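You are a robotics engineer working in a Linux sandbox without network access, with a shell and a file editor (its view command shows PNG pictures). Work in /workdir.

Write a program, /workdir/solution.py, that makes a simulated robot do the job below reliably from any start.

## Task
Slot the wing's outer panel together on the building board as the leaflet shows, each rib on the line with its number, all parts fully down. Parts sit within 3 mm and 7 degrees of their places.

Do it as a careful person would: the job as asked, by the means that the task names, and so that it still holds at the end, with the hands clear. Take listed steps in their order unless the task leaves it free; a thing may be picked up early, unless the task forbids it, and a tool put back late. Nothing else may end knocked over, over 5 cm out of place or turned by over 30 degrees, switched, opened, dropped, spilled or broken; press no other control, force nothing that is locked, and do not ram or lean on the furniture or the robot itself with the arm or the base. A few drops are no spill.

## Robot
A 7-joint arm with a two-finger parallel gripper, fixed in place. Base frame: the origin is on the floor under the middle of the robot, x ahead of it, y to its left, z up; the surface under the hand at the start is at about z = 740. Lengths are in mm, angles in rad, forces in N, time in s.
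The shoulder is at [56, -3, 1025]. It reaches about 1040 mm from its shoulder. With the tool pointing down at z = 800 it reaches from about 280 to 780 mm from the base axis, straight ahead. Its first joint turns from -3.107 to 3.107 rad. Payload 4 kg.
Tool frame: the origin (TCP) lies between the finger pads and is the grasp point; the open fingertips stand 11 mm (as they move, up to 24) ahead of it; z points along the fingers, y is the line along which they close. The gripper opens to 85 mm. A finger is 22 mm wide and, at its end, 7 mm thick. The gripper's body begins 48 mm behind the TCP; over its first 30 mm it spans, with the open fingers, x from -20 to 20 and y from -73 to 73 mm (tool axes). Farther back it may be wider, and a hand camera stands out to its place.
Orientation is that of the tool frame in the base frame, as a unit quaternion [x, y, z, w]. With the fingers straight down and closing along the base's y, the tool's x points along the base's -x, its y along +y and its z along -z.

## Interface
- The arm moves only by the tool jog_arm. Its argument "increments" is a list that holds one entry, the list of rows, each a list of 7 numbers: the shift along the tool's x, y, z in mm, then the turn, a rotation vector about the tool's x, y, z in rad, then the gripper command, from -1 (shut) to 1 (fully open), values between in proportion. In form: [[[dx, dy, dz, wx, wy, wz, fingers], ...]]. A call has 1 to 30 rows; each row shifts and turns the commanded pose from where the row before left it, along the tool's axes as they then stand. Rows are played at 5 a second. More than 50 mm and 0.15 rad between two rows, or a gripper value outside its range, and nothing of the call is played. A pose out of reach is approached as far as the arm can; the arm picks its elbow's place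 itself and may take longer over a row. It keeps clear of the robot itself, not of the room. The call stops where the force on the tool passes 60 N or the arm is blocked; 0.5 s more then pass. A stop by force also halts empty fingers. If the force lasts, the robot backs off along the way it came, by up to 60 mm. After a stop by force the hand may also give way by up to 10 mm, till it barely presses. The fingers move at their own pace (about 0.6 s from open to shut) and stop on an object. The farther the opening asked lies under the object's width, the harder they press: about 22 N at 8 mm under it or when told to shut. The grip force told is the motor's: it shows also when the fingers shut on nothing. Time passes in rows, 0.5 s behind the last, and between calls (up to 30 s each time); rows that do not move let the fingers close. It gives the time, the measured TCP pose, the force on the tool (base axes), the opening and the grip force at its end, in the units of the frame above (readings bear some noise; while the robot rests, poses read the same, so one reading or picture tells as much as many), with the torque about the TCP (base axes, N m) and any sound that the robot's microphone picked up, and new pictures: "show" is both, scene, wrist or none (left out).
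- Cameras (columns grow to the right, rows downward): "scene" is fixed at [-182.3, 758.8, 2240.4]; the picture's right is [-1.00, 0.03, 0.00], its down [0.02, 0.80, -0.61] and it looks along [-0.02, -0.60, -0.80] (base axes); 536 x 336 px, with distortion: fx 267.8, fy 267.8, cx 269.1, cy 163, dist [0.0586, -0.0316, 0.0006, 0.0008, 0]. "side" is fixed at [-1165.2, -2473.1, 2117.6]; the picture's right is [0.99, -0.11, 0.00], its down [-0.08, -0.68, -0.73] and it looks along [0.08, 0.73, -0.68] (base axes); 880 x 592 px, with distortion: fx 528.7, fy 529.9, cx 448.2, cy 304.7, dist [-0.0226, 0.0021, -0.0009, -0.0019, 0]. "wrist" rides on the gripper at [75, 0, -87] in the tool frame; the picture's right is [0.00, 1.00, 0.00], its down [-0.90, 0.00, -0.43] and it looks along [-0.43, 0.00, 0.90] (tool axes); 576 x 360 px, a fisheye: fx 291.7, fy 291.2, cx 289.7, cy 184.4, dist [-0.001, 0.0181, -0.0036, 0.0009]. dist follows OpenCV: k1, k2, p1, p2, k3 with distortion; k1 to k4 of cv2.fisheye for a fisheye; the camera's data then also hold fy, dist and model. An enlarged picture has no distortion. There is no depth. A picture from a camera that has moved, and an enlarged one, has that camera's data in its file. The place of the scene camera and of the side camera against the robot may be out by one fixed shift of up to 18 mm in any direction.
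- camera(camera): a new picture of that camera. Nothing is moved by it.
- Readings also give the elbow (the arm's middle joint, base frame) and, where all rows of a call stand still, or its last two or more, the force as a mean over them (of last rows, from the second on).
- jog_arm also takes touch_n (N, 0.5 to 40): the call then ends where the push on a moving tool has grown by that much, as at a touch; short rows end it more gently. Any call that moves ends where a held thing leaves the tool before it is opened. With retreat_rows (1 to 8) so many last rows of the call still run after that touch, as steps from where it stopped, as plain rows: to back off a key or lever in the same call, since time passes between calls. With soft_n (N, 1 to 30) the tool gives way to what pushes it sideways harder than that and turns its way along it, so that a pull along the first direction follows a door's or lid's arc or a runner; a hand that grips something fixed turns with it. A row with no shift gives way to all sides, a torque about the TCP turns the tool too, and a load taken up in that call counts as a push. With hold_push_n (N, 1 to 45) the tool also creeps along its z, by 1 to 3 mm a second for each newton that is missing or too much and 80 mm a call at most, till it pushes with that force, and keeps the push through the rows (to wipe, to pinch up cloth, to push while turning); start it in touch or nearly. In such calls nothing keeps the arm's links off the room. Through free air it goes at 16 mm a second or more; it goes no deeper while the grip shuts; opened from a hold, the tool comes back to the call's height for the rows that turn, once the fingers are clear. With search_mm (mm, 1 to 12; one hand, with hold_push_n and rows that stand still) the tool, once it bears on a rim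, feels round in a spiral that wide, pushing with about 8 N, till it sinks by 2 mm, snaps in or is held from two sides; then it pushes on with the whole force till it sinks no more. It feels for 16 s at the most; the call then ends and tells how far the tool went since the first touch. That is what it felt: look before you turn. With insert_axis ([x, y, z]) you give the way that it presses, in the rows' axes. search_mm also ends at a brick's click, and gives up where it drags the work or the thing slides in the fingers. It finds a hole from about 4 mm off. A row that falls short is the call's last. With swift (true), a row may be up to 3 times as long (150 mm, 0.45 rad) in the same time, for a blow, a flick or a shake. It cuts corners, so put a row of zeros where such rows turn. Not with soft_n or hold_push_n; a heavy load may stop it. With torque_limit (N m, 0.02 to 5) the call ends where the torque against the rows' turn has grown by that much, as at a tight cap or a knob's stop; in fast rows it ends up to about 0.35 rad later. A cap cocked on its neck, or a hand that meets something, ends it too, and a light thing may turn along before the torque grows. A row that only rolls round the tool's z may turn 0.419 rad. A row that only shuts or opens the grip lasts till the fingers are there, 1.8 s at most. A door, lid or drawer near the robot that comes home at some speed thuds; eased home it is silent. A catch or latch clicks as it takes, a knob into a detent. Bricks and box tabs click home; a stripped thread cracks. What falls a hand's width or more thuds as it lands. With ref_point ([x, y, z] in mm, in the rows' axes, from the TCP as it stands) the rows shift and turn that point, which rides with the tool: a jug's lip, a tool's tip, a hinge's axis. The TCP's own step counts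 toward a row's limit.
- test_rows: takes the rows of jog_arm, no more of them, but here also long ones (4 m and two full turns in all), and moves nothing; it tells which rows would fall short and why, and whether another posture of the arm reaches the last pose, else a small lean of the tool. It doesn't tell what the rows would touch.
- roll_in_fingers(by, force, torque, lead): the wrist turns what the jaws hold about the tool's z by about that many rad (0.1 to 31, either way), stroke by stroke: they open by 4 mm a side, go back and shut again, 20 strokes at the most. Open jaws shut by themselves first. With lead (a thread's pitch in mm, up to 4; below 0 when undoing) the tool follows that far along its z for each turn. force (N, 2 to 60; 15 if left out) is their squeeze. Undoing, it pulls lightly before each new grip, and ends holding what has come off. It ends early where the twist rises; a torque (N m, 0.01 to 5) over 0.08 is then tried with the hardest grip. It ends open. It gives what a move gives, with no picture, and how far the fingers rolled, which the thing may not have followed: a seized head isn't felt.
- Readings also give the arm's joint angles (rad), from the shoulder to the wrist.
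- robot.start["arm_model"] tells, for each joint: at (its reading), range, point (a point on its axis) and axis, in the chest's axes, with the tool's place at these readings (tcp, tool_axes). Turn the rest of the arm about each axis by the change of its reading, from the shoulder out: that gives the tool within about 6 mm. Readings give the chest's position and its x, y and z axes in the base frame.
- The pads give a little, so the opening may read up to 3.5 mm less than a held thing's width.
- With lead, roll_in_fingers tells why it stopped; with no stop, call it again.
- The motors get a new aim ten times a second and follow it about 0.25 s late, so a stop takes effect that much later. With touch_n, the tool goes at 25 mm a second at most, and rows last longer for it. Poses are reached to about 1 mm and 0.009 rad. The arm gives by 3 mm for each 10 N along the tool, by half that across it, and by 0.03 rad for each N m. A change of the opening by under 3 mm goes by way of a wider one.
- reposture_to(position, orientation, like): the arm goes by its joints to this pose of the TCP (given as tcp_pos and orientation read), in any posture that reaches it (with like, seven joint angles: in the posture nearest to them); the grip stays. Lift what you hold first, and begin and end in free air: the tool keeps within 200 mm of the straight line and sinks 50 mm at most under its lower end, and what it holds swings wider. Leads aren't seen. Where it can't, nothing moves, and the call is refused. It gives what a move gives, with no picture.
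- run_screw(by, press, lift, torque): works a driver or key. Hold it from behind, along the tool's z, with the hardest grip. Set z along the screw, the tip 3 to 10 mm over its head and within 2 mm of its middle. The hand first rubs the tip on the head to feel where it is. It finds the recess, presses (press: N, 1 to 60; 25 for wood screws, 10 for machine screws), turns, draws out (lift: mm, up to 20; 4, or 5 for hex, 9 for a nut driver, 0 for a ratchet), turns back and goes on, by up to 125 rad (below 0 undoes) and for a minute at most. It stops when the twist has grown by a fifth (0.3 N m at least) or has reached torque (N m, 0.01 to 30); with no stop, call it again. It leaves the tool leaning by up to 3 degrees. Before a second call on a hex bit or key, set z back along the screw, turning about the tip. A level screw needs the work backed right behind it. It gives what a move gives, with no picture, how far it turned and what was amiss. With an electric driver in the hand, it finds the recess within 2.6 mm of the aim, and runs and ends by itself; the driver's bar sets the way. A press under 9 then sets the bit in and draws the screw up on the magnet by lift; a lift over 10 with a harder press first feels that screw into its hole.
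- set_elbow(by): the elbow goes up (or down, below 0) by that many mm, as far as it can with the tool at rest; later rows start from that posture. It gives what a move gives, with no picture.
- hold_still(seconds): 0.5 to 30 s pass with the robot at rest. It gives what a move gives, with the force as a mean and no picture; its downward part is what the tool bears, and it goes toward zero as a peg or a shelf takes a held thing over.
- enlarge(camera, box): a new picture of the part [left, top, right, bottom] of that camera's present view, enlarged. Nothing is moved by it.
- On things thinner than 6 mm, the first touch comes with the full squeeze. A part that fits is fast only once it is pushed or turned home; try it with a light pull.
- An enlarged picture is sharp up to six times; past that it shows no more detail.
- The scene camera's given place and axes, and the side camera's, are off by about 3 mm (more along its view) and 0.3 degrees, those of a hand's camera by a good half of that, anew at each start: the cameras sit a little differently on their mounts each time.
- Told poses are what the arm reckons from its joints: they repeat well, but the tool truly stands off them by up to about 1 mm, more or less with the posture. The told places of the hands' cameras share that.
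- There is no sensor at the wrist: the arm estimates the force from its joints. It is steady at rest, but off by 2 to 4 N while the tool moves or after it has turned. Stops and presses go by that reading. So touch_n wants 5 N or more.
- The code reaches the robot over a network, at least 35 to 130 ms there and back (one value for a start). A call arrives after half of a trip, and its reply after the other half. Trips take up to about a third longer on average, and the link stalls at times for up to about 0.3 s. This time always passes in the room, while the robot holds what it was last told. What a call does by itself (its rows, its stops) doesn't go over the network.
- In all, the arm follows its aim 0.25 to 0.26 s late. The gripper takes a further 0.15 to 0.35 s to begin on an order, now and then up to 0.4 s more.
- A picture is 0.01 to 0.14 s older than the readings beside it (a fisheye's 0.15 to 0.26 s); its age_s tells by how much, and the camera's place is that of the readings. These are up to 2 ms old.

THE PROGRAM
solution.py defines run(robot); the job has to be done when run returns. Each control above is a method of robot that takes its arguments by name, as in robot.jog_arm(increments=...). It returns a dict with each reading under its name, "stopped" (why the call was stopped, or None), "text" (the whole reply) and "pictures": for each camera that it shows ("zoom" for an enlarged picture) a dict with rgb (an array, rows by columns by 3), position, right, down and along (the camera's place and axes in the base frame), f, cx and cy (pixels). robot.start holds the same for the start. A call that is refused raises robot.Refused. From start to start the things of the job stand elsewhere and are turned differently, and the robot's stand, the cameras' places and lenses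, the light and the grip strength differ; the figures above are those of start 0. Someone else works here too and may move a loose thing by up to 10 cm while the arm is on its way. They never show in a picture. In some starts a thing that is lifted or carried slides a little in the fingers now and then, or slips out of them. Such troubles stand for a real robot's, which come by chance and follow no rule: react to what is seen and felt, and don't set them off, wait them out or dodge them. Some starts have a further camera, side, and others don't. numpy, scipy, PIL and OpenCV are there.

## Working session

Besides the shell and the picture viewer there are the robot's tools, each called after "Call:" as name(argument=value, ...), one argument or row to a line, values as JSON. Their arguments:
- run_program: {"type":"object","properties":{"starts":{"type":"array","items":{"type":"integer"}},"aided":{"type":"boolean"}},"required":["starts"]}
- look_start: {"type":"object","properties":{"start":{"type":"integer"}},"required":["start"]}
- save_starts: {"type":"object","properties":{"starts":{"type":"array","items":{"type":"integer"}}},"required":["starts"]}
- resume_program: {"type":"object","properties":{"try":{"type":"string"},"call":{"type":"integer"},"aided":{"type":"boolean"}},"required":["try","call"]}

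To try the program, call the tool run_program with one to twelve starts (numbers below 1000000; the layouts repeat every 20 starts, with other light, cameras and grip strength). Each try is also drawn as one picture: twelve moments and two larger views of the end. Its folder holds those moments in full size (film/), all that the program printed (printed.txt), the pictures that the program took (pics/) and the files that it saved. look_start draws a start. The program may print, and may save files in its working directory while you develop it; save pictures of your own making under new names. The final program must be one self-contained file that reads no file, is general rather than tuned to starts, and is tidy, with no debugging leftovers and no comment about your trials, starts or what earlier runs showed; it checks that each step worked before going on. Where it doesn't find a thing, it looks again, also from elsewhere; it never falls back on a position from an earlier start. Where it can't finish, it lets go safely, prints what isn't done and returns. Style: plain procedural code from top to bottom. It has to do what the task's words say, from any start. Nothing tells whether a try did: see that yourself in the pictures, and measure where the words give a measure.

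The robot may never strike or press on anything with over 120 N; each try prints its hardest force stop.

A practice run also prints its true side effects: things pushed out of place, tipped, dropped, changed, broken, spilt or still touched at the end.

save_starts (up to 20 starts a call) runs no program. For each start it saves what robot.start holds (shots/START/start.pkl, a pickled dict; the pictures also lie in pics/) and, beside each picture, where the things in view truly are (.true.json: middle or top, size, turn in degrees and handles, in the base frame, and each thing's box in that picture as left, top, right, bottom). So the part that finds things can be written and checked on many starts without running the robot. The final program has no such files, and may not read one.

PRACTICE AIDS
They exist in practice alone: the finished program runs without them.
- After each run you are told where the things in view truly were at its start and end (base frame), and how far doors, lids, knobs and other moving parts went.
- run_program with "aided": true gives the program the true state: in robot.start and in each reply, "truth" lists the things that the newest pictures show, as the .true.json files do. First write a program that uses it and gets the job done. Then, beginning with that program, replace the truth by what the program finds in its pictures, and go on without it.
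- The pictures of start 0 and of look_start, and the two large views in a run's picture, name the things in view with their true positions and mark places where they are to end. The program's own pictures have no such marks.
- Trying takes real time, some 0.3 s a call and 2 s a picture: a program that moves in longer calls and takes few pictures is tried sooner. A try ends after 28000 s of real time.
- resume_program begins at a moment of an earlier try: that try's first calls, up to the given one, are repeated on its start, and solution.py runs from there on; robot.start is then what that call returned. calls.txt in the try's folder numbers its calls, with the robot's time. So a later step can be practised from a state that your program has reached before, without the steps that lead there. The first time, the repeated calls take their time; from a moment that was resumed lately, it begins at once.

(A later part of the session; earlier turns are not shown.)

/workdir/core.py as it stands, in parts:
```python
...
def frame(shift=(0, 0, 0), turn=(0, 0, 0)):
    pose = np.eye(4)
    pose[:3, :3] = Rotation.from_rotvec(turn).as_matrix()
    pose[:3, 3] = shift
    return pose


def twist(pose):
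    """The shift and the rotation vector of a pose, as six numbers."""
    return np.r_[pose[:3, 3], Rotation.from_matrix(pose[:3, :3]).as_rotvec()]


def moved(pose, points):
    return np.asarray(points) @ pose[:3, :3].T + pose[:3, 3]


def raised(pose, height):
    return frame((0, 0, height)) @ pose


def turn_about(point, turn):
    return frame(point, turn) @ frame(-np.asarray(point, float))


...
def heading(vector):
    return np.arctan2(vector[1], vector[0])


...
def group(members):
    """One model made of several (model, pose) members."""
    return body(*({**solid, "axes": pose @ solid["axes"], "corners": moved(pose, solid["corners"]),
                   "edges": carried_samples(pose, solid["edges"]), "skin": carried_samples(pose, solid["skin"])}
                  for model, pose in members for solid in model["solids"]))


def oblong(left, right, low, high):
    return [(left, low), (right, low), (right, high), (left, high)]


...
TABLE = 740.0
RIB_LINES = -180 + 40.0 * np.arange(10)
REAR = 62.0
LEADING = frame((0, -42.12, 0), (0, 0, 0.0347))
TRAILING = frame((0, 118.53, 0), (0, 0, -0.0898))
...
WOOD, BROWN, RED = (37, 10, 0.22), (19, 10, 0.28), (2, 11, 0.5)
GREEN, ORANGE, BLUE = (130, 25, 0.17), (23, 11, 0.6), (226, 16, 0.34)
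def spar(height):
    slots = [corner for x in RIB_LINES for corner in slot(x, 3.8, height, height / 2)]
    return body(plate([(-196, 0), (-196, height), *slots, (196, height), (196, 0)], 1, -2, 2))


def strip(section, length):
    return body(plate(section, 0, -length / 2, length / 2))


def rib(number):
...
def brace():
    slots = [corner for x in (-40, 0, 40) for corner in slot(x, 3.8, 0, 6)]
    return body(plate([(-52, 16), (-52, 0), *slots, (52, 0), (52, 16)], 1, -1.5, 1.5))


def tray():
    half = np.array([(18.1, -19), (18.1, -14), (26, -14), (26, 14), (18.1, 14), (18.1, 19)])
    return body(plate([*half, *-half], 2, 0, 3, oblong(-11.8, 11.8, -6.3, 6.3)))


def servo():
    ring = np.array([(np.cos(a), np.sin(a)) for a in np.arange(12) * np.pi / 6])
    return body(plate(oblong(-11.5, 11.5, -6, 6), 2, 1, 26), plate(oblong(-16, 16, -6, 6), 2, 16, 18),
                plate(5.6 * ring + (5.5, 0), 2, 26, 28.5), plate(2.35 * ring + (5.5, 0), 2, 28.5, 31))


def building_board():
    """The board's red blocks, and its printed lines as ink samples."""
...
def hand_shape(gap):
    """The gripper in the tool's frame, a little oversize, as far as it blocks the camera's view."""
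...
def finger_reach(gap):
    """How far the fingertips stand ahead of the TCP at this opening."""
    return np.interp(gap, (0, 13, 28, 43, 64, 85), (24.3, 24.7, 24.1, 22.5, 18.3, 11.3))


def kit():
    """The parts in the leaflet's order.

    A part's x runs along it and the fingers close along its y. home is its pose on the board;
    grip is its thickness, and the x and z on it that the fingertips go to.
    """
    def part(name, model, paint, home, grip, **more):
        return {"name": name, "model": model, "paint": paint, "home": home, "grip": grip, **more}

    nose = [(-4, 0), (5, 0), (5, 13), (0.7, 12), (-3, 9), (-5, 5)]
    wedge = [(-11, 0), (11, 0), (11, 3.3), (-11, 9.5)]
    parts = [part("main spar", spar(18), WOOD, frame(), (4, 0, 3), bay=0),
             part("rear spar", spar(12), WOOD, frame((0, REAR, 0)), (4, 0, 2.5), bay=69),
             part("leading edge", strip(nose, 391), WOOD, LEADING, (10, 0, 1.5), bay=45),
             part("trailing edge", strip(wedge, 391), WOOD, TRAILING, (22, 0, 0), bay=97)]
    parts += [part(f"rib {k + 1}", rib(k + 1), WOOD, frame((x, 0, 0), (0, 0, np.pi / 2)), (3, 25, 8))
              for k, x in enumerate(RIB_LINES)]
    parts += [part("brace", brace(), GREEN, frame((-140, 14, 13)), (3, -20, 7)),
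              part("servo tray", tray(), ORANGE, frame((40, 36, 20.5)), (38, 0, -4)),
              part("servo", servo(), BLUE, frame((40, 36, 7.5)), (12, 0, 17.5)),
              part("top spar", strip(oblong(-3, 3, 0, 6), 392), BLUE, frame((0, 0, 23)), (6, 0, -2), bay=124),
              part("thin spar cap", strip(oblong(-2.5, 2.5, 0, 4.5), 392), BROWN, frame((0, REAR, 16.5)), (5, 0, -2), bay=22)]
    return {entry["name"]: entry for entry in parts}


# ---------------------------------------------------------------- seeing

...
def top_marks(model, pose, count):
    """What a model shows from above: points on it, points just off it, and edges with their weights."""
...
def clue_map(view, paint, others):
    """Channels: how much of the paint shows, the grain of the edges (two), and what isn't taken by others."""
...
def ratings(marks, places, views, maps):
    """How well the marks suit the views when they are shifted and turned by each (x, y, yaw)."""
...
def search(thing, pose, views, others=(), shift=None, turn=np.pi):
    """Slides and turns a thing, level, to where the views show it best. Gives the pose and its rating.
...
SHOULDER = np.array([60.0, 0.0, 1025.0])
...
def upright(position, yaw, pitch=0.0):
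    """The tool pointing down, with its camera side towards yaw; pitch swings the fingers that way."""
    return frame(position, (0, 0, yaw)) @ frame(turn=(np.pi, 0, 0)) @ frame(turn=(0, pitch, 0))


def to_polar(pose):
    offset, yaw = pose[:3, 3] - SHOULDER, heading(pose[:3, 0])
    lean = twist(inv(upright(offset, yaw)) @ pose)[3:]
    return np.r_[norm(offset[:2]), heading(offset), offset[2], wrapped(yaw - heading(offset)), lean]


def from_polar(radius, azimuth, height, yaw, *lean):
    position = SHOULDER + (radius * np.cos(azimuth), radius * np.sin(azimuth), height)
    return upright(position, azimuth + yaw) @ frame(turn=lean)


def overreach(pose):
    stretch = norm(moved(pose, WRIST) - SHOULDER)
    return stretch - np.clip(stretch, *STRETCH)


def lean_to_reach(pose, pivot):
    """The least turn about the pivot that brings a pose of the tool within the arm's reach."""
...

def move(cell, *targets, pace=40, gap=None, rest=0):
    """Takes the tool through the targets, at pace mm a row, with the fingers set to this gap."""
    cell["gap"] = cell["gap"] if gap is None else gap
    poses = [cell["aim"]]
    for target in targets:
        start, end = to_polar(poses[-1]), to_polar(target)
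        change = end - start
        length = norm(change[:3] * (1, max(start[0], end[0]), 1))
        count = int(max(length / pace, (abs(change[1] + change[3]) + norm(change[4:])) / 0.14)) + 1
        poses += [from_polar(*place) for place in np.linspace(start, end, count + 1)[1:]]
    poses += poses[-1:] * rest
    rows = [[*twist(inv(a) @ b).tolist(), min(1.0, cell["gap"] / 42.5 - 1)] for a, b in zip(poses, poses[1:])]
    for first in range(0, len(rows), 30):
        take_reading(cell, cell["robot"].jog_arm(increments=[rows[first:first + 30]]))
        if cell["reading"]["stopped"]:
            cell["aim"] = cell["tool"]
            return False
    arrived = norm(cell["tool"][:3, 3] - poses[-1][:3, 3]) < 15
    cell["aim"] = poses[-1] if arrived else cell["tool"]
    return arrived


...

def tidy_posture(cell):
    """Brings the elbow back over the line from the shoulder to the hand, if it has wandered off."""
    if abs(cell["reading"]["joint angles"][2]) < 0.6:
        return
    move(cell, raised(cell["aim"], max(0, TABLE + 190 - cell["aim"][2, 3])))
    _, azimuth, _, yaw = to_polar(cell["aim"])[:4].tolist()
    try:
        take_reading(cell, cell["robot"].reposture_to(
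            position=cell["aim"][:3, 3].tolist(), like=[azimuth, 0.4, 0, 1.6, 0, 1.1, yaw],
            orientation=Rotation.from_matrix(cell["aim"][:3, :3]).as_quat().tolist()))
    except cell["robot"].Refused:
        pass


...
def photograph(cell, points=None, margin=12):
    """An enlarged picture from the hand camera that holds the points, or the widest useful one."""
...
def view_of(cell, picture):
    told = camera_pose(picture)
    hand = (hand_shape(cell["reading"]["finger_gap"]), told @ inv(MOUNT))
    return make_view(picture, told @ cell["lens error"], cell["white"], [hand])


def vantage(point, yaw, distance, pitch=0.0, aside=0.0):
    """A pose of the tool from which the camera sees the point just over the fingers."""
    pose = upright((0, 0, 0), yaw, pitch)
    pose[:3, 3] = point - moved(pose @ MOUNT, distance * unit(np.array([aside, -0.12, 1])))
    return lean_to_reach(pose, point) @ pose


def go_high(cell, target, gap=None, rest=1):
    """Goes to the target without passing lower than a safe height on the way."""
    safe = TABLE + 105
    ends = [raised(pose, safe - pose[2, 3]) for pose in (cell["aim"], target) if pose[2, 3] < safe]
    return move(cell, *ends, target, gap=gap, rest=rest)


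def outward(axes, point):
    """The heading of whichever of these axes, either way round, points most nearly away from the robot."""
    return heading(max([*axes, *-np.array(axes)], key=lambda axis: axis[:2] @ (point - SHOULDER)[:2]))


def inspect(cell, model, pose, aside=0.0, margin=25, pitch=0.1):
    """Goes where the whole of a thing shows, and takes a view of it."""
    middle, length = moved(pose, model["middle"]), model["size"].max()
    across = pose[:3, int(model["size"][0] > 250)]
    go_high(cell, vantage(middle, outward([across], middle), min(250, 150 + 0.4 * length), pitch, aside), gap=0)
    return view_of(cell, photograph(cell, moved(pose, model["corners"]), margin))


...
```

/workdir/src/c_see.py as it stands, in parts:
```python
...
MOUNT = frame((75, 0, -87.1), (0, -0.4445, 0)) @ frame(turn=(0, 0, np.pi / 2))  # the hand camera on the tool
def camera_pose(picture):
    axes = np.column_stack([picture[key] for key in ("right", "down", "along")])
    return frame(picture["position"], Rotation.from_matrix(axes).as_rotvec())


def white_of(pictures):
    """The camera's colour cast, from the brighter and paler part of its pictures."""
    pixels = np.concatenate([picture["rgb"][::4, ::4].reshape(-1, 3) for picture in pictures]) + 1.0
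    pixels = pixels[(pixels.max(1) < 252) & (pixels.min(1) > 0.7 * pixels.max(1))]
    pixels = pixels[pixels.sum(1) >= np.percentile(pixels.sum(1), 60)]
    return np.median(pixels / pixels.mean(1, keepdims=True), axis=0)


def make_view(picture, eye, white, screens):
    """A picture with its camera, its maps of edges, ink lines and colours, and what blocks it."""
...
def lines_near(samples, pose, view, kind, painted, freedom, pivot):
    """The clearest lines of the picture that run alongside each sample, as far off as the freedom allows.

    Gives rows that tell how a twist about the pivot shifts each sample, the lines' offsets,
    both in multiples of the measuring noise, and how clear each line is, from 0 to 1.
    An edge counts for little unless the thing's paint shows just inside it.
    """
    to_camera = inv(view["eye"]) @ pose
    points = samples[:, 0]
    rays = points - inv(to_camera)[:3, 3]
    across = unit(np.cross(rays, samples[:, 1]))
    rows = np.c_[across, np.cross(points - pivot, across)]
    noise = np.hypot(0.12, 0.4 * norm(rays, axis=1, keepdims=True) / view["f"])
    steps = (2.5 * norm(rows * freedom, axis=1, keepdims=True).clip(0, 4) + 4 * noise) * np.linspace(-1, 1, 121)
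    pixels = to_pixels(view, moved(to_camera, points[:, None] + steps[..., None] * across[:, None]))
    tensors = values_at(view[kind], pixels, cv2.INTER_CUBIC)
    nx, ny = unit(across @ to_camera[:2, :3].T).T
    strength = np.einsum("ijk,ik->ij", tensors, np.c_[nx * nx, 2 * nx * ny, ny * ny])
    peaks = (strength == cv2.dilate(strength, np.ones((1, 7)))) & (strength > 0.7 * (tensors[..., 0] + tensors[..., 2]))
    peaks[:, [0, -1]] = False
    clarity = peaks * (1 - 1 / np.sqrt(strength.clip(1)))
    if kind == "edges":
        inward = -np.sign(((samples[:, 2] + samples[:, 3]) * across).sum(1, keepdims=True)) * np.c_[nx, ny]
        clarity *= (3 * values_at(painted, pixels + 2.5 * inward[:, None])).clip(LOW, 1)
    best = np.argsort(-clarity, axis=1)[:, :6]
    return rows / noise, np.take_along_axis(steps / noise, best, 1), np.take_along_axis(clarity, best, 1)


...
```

```bash
cd /workdir && sed -i 's/^LOW=0.3$//; s/clip(LOW, 1)/clip(0.3, 1)/' src/c_see.py && python3 - <<'E'
import re
s=open('src/c_see.py').read().replace('\n\n\n\ndef fit','\n\n\ndef fit');open('src/c_see.py','w').write(s)
s=open('src/e_arm.py').read()
a=s.index('def move(');b=s.index('def tidy_posture')
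s=s[:a]+'''def track_aim(cell):
    """Corrects the pose that the arm is believed to aim at, by recursive least squares on the readings.

    Rows are relative, so a small error in that pose's orientation would grow with the distance gone.
    """
    rows = np.eye(6)
    rows[:3, 3:] = np.cross(np.eye(3), cell["aim"][:3, 3]).T
    weighted = rows.T / np.repeat((0.5, 0.004), 3) ** 2
    error = np.r_[(cell["tool"] - cell["aim"])[:3, 3], twist(cell["tool"] @ inv(cell["aim"]))[3:]]
    cell["evidence"] = 0.9 * cell["evidence"] + weighted @ rows
    step = np.linalg.solve(cell["evidence"], weighted @ error)
    cell["aim"] = frame(step[:3], step[3:]) @ cell["aim"]


def reset_aim(cell):
    cell["aim"], cell["evidence"] = cell["tool"], np.zeros((6, 6))
    track_aim(cell)


def move(cell, *targets, pace=40, gap=None, rest=0, **options):
    """Takes the tool through the targets, at pace mm a row, with the fingers set to this gap."""
    cell["gap"] = cell["gap"] if gap is None else gap
    poses = [cell["aim"]]
    for target in targets:
        start, end = to_polar(poses[-1]), to_polar(target)
        change = end - start
        length = norm(change[:3] * (1, max(start[0], end[0]), 1))
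        count = int(max(length / pace, (abs(change[1] + change[3]) + norm(change[4:])) / 0.14)) + 1
        poses += [from_polar(*place) for place in np.linspace(start, end, count + 1)[1:]]
    poses += poses[-1:] * rest
    rows = [[*twist(inv(a) @ b).tolist(), min(1.0, cell["gap"] / 42.5 - 1)] for a, b in zip(poses, poses[1:])]
    for first in range(0, len(rows), 30):
        take_reading(cell, cell["robot"].jog_arm(increments=[rows[first:first + 30]], **options))
        if cell["reading"]["stopped"]:
            break
    cell["aim"] = poses[-1]
    if cell["reading"]["stopped"] or norm((cell["tool"] - cell["aim"])[:3, 3]) > 15:
        reset_aim(cell)
        return False
    if norm((poses[-1] - poses[0])[:3, 3]) > 15:
        track_aim(cell)
    return True


'''+s[b:]
s=s.replace('''            orientation=Rotation.from_matrix(cell["aim"][:3, :3]).as_quat().tolist()))
''','''            orientation=Rotation.from_matrix(cell["aim"][:3, :3]).as_quat().tolist()))
        reset_aim(cell)
''')
a=s.index('def inspect(')
s=s[:a]+'''def inspect(cell, model, pose, slanting=False):
    """Goes where the whole of a thing shows from close by, and takes a view of it."""
    middle, length = moved(pose, model["middle"]), model["size"][0]
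    yaw = outward([pose[:3, int(length > 250)]], middle)
    pitch, aside = (0.1, 0.3) if 120 < length < 250 else (0.1 + 0.6 * slanting, 0.0)
    go_high(cell, vantage(middle, yaw, min(250, 150 + 0.4 * length), pitch, aside), gap=0)
    return view_of(cell, photograph(cell, moved(pose, model["corners"]), 25))


def overview(cell, point, corners=None):
    """A view from high above a point, with the fingers out of the way unless they hold something."""
    go_high(cell, vantage(point, heading(point - SHOULDER), 400, 0.35), gap=None if cell["load"] else 85)
    return view_of(cell, photograph(cell, corners, 35))
'''
open('src/e_arm.py','w').write(s)

s=open('src/b_kit.py').read()
a=s.index('def kit()')
s=s[:a]+'''def kit():
    """The parts in the leaflet's order.

    A part's x runs along it and the fingers close along its y. home is its pose on the board, and
    entry the height over that from which it can meet something. grip is its thickness, and the
    x and z on it that the fingertips go to. rack names what it waits in, and bay its place there.
    """
    def part(name, model, paint, home, entry, grip, rack, bay=0):
        return {"name": name, "model": model, "paint": paint, "home": home, "entry": entry,
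                "grip": grip, "rack": rack, "bay": bay, "pose": None}

    nose = [(-4, 0), (5, 0), (5, 13), (0.7, 12), (-3, 9), (-5, 5)]
    wedge = [(-11, 0), (11, 0), (11, 3.3), (-11, 9.5)]
    top, cap = strip(oblong(-3, 3, 0, 6), 392), strip(oblong(-2.5, 2.5, 0, 4.5), 392)
    return [part("main spar", spar(18), WOOD, frame(), 35, (4, 0, 3), "strips", 0),
            part("rear spar", spar(12), WOOD, frame((0, REAR, 0)), 28, (4, 0, 2.5), "strips", 69),
            part("leading edge", strip(nose, 391), WOOD, LEADING, 14, (10, 0, 1), "strips", 45),
            part("trailing edge", strip(wedge, 391), WOOD, TRAILING, 14, (22, 0, -1), "strips", 97),
            *(part(f"rib {k + 1}", rib(k + 1), WOOD, frame((x, 0, 0), (0, 0, np.pi / 2)), 21, (3, 25, 8), "ribs")
              for k, x in enumerate(RIB_LINES)),
            part("brace", brace(), GREEN, frame((-140, 14, 13)), 19, (3, -20, 7), "brace"),
            part("servo tray", tray(), ORANGE, frame((40, 36, 20.5)), 10, (38, 0, -4), "tray"),
            part("servo", servo(), BLUE, frame((40, 36, 7.5)), 18, (12, 0, 17.5), "servo"),
            part("top spar", top, BLUE, frame((0, 0, 23)), 12, (6, 0, -2), "strips", 124),
            part("thin spar cap", cap, BROWN, frame((0, REAR - 0.2, 16.5)), 12, (5, 0, -2), "strips", 22)]
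'''
open('src/b_kit.py','w').write(s)
E
cat > src/f_find.py <<'E'


# ---------------------------------------------------------------- finding things

# Freedoms of a fit: along and about a model's x, y and z.
ON_ITS_BASE = (3, 3, 0.7, 0.0005, 0.0005, 0.03)
IN_ITS_RACK = (1.5, 1, 0.5, 0.01, 0.002, 0.02)
SET_DOWN = (1.5, 1, 2, 0.02, 0.02, 0.01)
IN_THE_HAND = (2.5, 0.3, 1, 0.01, 0.01, 0.005)
UNCALIBRATED = (2, 2, 3, 0.01, 0.01, 0.01)
CALIBRATED = (0.5, 0.5, 0.3, 0.001, 0.001, 0.002)
FANS = ((440, 0.0), (360, 0.3), (500, -0.3))  # radius and turn of each survey of the table
RACK_HEIGHTS = {"strips": 12, "ribs": 6, "brace": 4, "tray": 14, "servo": 0}


def shapes(cell, but=()):
    """The models and poses of all things whose places are known."""
    return [(thing["model"], thing["pose"]) for thing in [cell["board"], *cell["parts"]]
            if thing["pose"] is not None and not any(thing is other for other in but)]


def contents(cell, rack):
    return [thing for thing in [cell["board"], *cell["parts"]] if thing["rack"] == rack]


def survey(cell, radius, turn):
    """Views from above in a fan over the table."""
    azimuths = np.radians([-35, 0, 35, 70]) + turn
    pictures = []
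    for azimuth in azimuths[::-1] if to_polar(cell["aim"])[1] > azimuths.mean() else azimuths:
        go_high(cell, from_polar(radius, azimuth, TABLE + 370 - SHOULDER[2], 0, 0, 0.4, 0), gap=85)
        pictures.append(photograph(cell))
    cell.setdefault("white", white_of(pictures))
    return [view_of(cell, picture) for picture in pictures]


def find_board(cell, views):
    """Finds the board's exact pose, and how the camera sits on the hand, from views all round it."""
    board, pairs = cell["board"], []
    guess, rating = search(board, frame((0, 0, TABLE + 14)), views)
    note("board", rating)
    if rating < 0.1:
        return
    for x, yaw, pitch, distance in ((-60, 1.5, 0, 170), (-70, 0, 0, 170), (20, 0, 0.5, 220),
                                    (110, 0, 0, 170), (100, -1.5, 0, 170), (20, -1.5, 0.5, 200)):
        go_high(cell, vantage(moved(guess, (x, 20, 0)), heading(guess[:3, 1]) + yaw, distance, pitch))
        view = view_of(cell, photograph(cell))
        pose, _ = search(board, guess, [view], shift=6, turn=0.02)
        pose, agreement = fit(board, pose, view, [], UNCALIBRATED)
        if agreement > 0.4:
            pairs.append((view["eye"], inv(view["eye"]) @ pose))
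    if len(pairs) < 4:
        return

    def mismatch(values):
        error, pose = frame(values[:3], values[3:6]), guess @ frame(values[6:9], values[9:])
        gaps = [twist(inv(pose) @ eye @ error @ seen) / (0.3, 0.3, 0.4, 0.0015, 0.0015, 0.001) for eye, seen in pairs]
        return np.r_[np.ravel(gaps), values[:6] / (1.5, 1.5, 2.5, 0.003, 0.003, 0.003), pose[2, :2] / 0.001]

    values = least_squares(mismatch, np.zeros(12), loss="soft_l1", x_scale="jac").x
    note("lens", len(pairs), values * np.tile([1, 1, 1, 1e3, 1e3, 1e3], 2), abs(mismatch(values)).max())
    cell["lens error"] = frame(values[:3], values[3:6])
    board["pose"] = guess @ frame(values[6:9], values[9:])


def locate(cell, thing, pose, views, others, turn=np.pi):
    """Finds a thing in the views, then makes sure of it from right above. Gives its pose and that view."""
    model, ruled_out = thing["model"], []
    for _ in range(3):
        guess, rating = search(thing, pose, views, [*others, *ruled_out], turn=turn)
        if rating < 0.1:
            break
        view = overview(cell, moved(guess, model["middle"]), moved(guess, model["corners"]))
        found, rating = search(thing, pose, [view], others, turn=turn)
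        found, agreement = fit(thing, found, view, [], ON_ITS_BASE)
        note("locate", thing.get("name"), twist(found), rating, agreement)
        if rating > 0.25 and agreement > 0.35:
            return found, view
        ruled_out.append((model, guess))
    return None, None


def find_ribs(cell, views):
    """Finds the rack of ribs and tells them apart by their lengths."""
    ribs = contents(cell, "ribs")
    bays = [frame((0, 28 * (k - 4.5), 0)) for k in range(-1, 11)]
    rack = {"model": group((ribs[7]["model"], bay) for bay in bays[1:-1]), "paint": WOOD}
    pose, view = locate(cell, rack, frame((0, 0, TABLE + RACK_HEIGHTS["ribs"])), views, shapes(cell))
    if pose is None:
        return
    clues = cv2.GaussianBlur(clue_map(view, WOOD, []), (0, 0), 1.0)
    options = []
    for turned in (pose, pose @ turn_about(rack["model"]["middle"], (0, 0, np.pi))):
        slides = np.arange(-24, 24, 0.6)
        places = np.array([[*turned[:2, :2] @ (slide, bay[1, 3] + side), 0]
                           for slide in slides for bay in bays for side in (-0.6, 0, 0.6)])
        table = np.array([ratings(top_marks(part["model"], turned, 200), places, [view], [clues]) for part in ribs])
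        for slide, scores in zip(slides, table.reshape(10, len(slides), len(bays), 3).max(3).swapaxes(0, 1)):
            pairing = linear_sum_assignment(scores, maximize=True)
            options.append((scores[pairing].mean(), turned @ frame((slide, 0, 0)), pairing[1]))
    _, pose, order = max(options, key=lambda option: option[0])
    for part, k in zip(ribs, order):
        part["pose"] = pose @ bays[k]


def find_rack(cell, rack, views):
    parts = contents(cell, rack)
    paint = parts[0]["paint"]
    model = group((part["model"], frame((0, part["bay"], 0))) for part in parts if part["paint"] == paint)
    pose, _ = locate(cell, {"model": model, "paint": paint}, frame((0, 0, TABLE + RACK_HEIGHTS[rack])), views, shapes(cell))
    if pose is not None:
        for part in parts:
            part["pose"] = pose @ frame((0, part["bay"], 0))


def take_stock(cell):
    """Finds the board and all the parts, surveying the table anew while any is missing."""
    for fan in FANS:
        views = survey(cell, *fan)
        if cell["board"]["pose"] is None:
            find_board(cell, views)
        for rack in RACK_HEIGHTS:
            if cell["board"]["pose"] is None or contents(cell, rack)[0]["pose"] is not None:
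                continue
            if rack == "ribs":
                find_ribs(cell, views)
            else:
                find_rack(cell, rack, views)
        if all(part["pose"] is not None for part in cell["parts"]):
            return True
    return False


def follow(cell, thing, views):
    """Finds again a rack, or the board, that has been moved with all that is in it."""
    mates, back = contents(cell, thing["rack"]), inv(thing["pose"])
    model = group((mate["model"], back @ mate["pose"]) for mate in mates if mate["paint"] == thing["paint"])
    pose, _ = locate(cell, {"model": model, "paint": thing["paint"]}, thing["pose"], views, shapes(cell, mates),
                     turn=1.2 if model["size"][0] > 250 else np.pi)
    for mate in mates if pose is not None else []:
        mate["pose"] = pose @ back @ mate["pose"]
    return pose is not None


def examine(cell, part):
    """Looks closely at where a part should be and, if it is there, takes its exact pose."""
    waiting = part["rack"] in RACK_HEIGHTS
    view = inspect(cell, part["model"], part["pose"], slanting=not waiting)
    nearby, rating = search(part, part["pose"], [view], shift=8, turn=0.03)
    fits = [fit(part, start, view, shapes(cell, [part]), IN_ITS_RACK if waiting else SET_DOWN)
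            for start in (part["pose"], nearby)]
    pose, agreement = fits[fits[1][1] > fits[0][1] + 0.05]
    note("see" if waiting else "check", part["name"], tw(inv(part["pose"]) @ pose), rating, fits[0][1], fits[1][1], cell["reading"]["time"])
    if rating < 0.25 or agreement < 0.45:
        return False
    part["pose"] = pose
    return True


def find(cell, part):
    """Makes sure of where a part is, looking ever more widely if it isn't where it was left."""
    if examine(cell, part):
        return True
    trouble(cell, part, "not there")
    if part["rack"] not in RACK_HEIGHTS:
        return False
    for fan in (None, *FANS):
        views = survey(cell, *fan) if fan else [overview(cell, moved(part["pose"], part["model"]["middle"]))]
        if follow(cell, part, views) and examine(cell, part):
            return True
    return False
E
cat > src/g_job.py <<'E'


# ---------------------------------------------------------------- fitting the parts

NUDGES = ((1, 0, 0), (0, 1, 0), (-1, 0, 0), (0, -1, 0), (1.8, 0.6, 0), (-1.8, -0.6, 0))
DOWN = 1.3  # a part counts as seated when the arm tells that it is less high than this


def home_of(cell, part):
    return cell["board"]["pose"] @ part["home"]


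def in_place(cell, part):
    corners = part["model"]["corners"]
    return norm(moved(part["pose"], corners) - moved(home_of(cell, part), corners), axis=1).max() < 2.8


def choose_grasp(cell, part):
    """The tool's pose on the part, leaning as little as the reach to both its places allows."""
    width, x, z = part["grip"]
    places = (part["pose"], home_of(cell, part))
    options = []
    for yaw, pitch in itertools.product((0, np.pi), np.arange(-0.3, 0.31, 0.02)):
        grasp = upright((x, 0, z), yaw, pitch) @ frame((0, 0, -finger_reach(width)))
        strain = sum(abs(overreach(raised(place @ grasp, 30))) for place in places)
        winding = max(abs(to_polar(place @ grasp)[3]) for place in places)
        options.append((strain + 150 * abs(pitch) + 20 * winding, grasp))
    return min(options, key=lambda option: option[0])[1]


def holding(cell):
    return abs(cell["reading"]["finger_gap"] - cell["load"]) < 1.5


def let_go(cell):
    move(cell, gap=cell["load"] + 6, rest=3)
    move(cell, cell["aim"] @ frame((0, 0, -35)), pace=15)
    cell["load"] = 0


def pick(cell, part):
    """Takes hold of a part and lifts it. Gives its pose in the tool's frame, or None."""
    width, x, z = part["grip"]
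    target = part["pose"] @ choose_grasp(cell, part)
    move(cell, target @ frame((0, 0, -35)), gap=width + 6)
    for _ in range(2):
        if move(cell, target, pace=5, touch_n=12):
            break
    cell["load"] = width
    if norm((cell["tool"] - target)[:3, 3]) < 2.5:
        move(cell, gap=max(0, width - 10), rest=3)
    note("grasp", tw(inv(target) @ cell["tool"]), cell["reading"]["finger_gap"], cell["reading"]["grip_force"])
    if not holding(cell):
        let_go(cell)
        return None
    pinch = frame((x, 0, z))
    offset = twist(inv(part["pose"] @ pinch) @ target @ inv(cell["tool"]) @ part["pose"] @ pinch)
    move(cell, raised(cell["aim"], 30), pace=10)
    note("lifted", cell["reading"]["finger_gap"])
    return inv(target) @ part["pose"] @ pinch @ frame(offset[:3] * (1, 0, 1), offset[3:] * (0, 1, 0)) @ inv(pinch)


def height_over(cell, target):
    return cell["tool"][2, 3] - target[2, 3]


def lower(cell, aim):
    """Steps down towards the aim till the arm lags behind, which means that it bears on something."""
    while True:
        level = max(height_over(cell, aim) - 4.5, -3.5)
        free = move(cell, raised(aim, level), pace=5)
        if not free or height_over(cell, aim) - level > 2.2 or level == -3.5:
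            note(" down", level, tw(inv(aim) @ cell["tool"]), cell["reading"]["contact_force"])
            return height_over(cell, aim)


def seat(cell, target):
    """Lowers the held part, and feels about for the way in where it meets something. Gives its height."""
    height = lower(cell, target)
    for nudge in np.array(NUDGES):
        if height > DOWN and holding(cell):
            move(cell, raised(target, height + 2), raised(target @ frame(nudge), height + 2))
            height = lower(cell, target @ frame(nudge))
        if height > DOWN and holding(cell):
            move(cell, raised(target @ frame(-1.5 * nudge), height - 2), pace=1.2)
            height = lower(cell, target)
    move(cell, raised(target, height - 0.5))
    return height


def over_home(cell, part, held, board_pose):
    """The tool's pose that puts the held part home, tipped a little if the arm can't reach it otherwise."""
    width, x, z = part["grip"]
    home = raised(board_pose @ part["home"], max(0, -z - part["home"][2, 3]))  # the fingertips may touch first
    target = home @ inv(held)
    return lean_to_reach(raised(target, part["entry"]), moved(home, (x, -width / 2, 0))) @ target


def sight_in(cell, part, held, aside):
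    """Holds the part over the plain plan beside its place, and sees how it and the board lie."""
    board, (_, x, z) = cell["board"], part["grip"]
    go_high(cell, raised(over_home(cell, part, held, board["pose"]) @ frame(aside), 44 - part["home"][2, 3]))
    note("carried", cell["reading"]["finger_gap"])
    if not holding(cell):
        return held, None
    sight = min(105, part["model"]["size"][0] / 2 + 25)
    view = view_of(cell, photograph(cell, moved(cell["tool"], [(-10, -35, 25), (-10, 35, 25), (sight, 0, 25)])))
    pose, agreement = fit(part, view["tool"] @ held, view, [], IN_THE_HAND, (x, 0, z))
    note("held", part["name"], tw(inv(view["tool"] @ held) @ pose), agreement)
    around = [*shapes(cell, [board, part]), (part["model"], pose)]
    site, agreement = fit(board, board["pose"], view, around, CALIBRATED, moved(part["home"], (x, 0, 0)))
    note("site", tw(inv(board["pose"] @ part["home"]) @ site @ part["home"]), agreement)
    return inv(view["tool"]) @ pose, site


def place(cell, part, held):
    """Carries the held part to the board and seats it. Its pose is left where it was last known to be."""
    part["rack"] = None
    for aside in ((-14, 12, 0), (-20, -12, 0), (-8, 8, 0)):
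        seen, site = sight_in(cell, part, held, aside)
        if not holding(cell):
            break
        target = over_home(cell, part, seen, site)
        move(cell, raised(target, height_over(cell, target)), raised(target, part["entry"]), pace=15)
        height = seat(cell, target)
        note("seated", part["name"], height)
        part["pose"] = home_of(cell, part) if height <= DOWN else cell["tool"] @ seen
        if height <= DOWN or not holding(cell):
            break
        move(cell, raised(cell["aim"], 30), pace=10) if aside[0] != -8 else None
    if not holding(cell):
        trouble(cell, part, "lost")
    let_go(cell)


def install(cell, part):
    """Fits one part, going back to it for as long as it isn't seen to be in its place."""
    for _ in range(6):
        tidy_posture(cell)
        if not find(cell, part):
            return False
        if in_place(cell, part):
            part["pose"], part["rack"] = home_of(cell, part), "board"
            return True
        held = pick(cell, part)
        if held is not None:
            place(cell, part, held)
    return False


def run(robot):
    cell = {"robot": robot, "gap": 85, "load": 0, "lens error": np.eye(4), "parts": kit(),
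            "board": {"model": building_board(), "paint": RED, "rack": "board", "pose": None}}
    take_reading(cell, robot.start)
    reset_aim(cell)
    tidy_posture(cell)
    if take_stock(cell):
        for part in cell["parts"]:
            if not install(cell, part):
                note("FAILED", part["name"])
    go_high(cell, raised(cell["aim"], 60))
    left = [part["name"] for part in cell["parts"] if part["rack"] != "board"]
    print("Not fitted: " + ", ".join(left) if left else "All parts are in place.")
E
python3 - <<'E'
s=open('/workdir/src/e_arm.py').read()
s=s.replace('''    told = camera_pose(picture)
    hand = (hand_shape(cell["reading"]["finger_gap"]), told @ inv(MOUNT))
    return make_view(picture, told @ cell["lens error"], cell["white"], [hand])''','''    tool = camera_pose(picture) @ inv(MOUNT)
    hand = (hand_shape(cell["reading"]["finger_gap"]), tool)
    return {**make_view(picture, tool @ MOUNT @ cell["lens error"], cell["white"], [hand]), "tool": tool}''')
open('/workdir/src/e_arm.py','w').write(s)
E
cat > src/z_dev.py <<'E'


# ---- development hooks
import pickle,time,traceback
np.set_printoptions(suppress=True,precision=1,linewidth=200)
_LOG=open('notes.txt','w');_PICS=[];_FITS=[];_CELL={};_MOVES=[]
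def tw(T): return twist(T)*[1,1,1,1e3,1e3,1e3]
def note(*a):
    print(f'[{len(_PICS)-1}]',*[round(float(x),2) if isinstance(x,(float,np.floating)) else x for x in a],file=_LOG,flush=True)
def _state(cell): return {p.get('name','board'):(p['pose'],p['rack']) for p in [cell['board'],*cell['parts']]}
_view_of=view_of
def view_of(cell,picture):
    v=_view_of(cell,picture);v['n']=len(_PICS);_CELL['c']=cell
    _PICS.append(dict(pic={**picture,'rgb':cv2.imencode('.png',picture['rgb'])[1]},eye=v['eye'],white=cell['white'],gap=cell['reading']['finger_gap'],tool=v['tool'],time=cell['reading']['time'],
        poses={k:p[0] for k,p in _state(cell).items()},state=_state(cell),lens=cell['lens error']))
    return v
_fit=fit
def fit(thing,pose,view,*a,**k):
    r=_fit(thing,pose,view,*a,**k)
    for v in view if isinstance(view,list) else [view]: _FITS.append((v['n'],thing.get('name','board' if thing is _CELL['c']['board'] else None),pose,r[0],r[1]))
    return r
_take=take_reading
def take_reading(cell,r):
    _take(cell,r)
    if r.get('stopped') or 'sound' in r.get('text','') : note('EVENT',r['time'],(r.get('stopped') or '')[:60],r['tcp_pos'],r['finger_gap'],r['contact_force'],{k:v for k,v in r.items() if 'sound' in k or 'hear' in k})
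_track=track_aim
def track_aim(cell):
    _MOVES.append((cell['reading']['time'],cell['aim'],cell['tool']));_track(cell)
def trouble(cell,part,why):
    note('TROUBLE',part['name'],why,cell['reading']['time'],cell['reading']['tcp_pos'],twist(part['pose'])[:3])
    if why=='lost': return
    p=cell['tool'][:3,3].copy();p[2]=760
    overview(cell,p)
    r=cell['robot'].camera(camera='scene')
    note('TRUTH',[(t['name'],t['centre'],t['yaw'],t['tilt']) for t in r.get('truth',[])])
_run=run
def run(robot):
    t=time.process_time()
    try:_run(robot)
    except Exception: note(traceback.format_exc());print('CRASH')
    note('cpu',time.process_time()-t)
    pickle.dump((_PICS,_FITS),open('log.pkl','wb'));pickle.dump(_MOVES,open('moves.pkl','wb'))
E
./build.sh; python3 -m pyflakes core.py 2>&1 | head
```

```text
python3.13: No module named pyflakes
```

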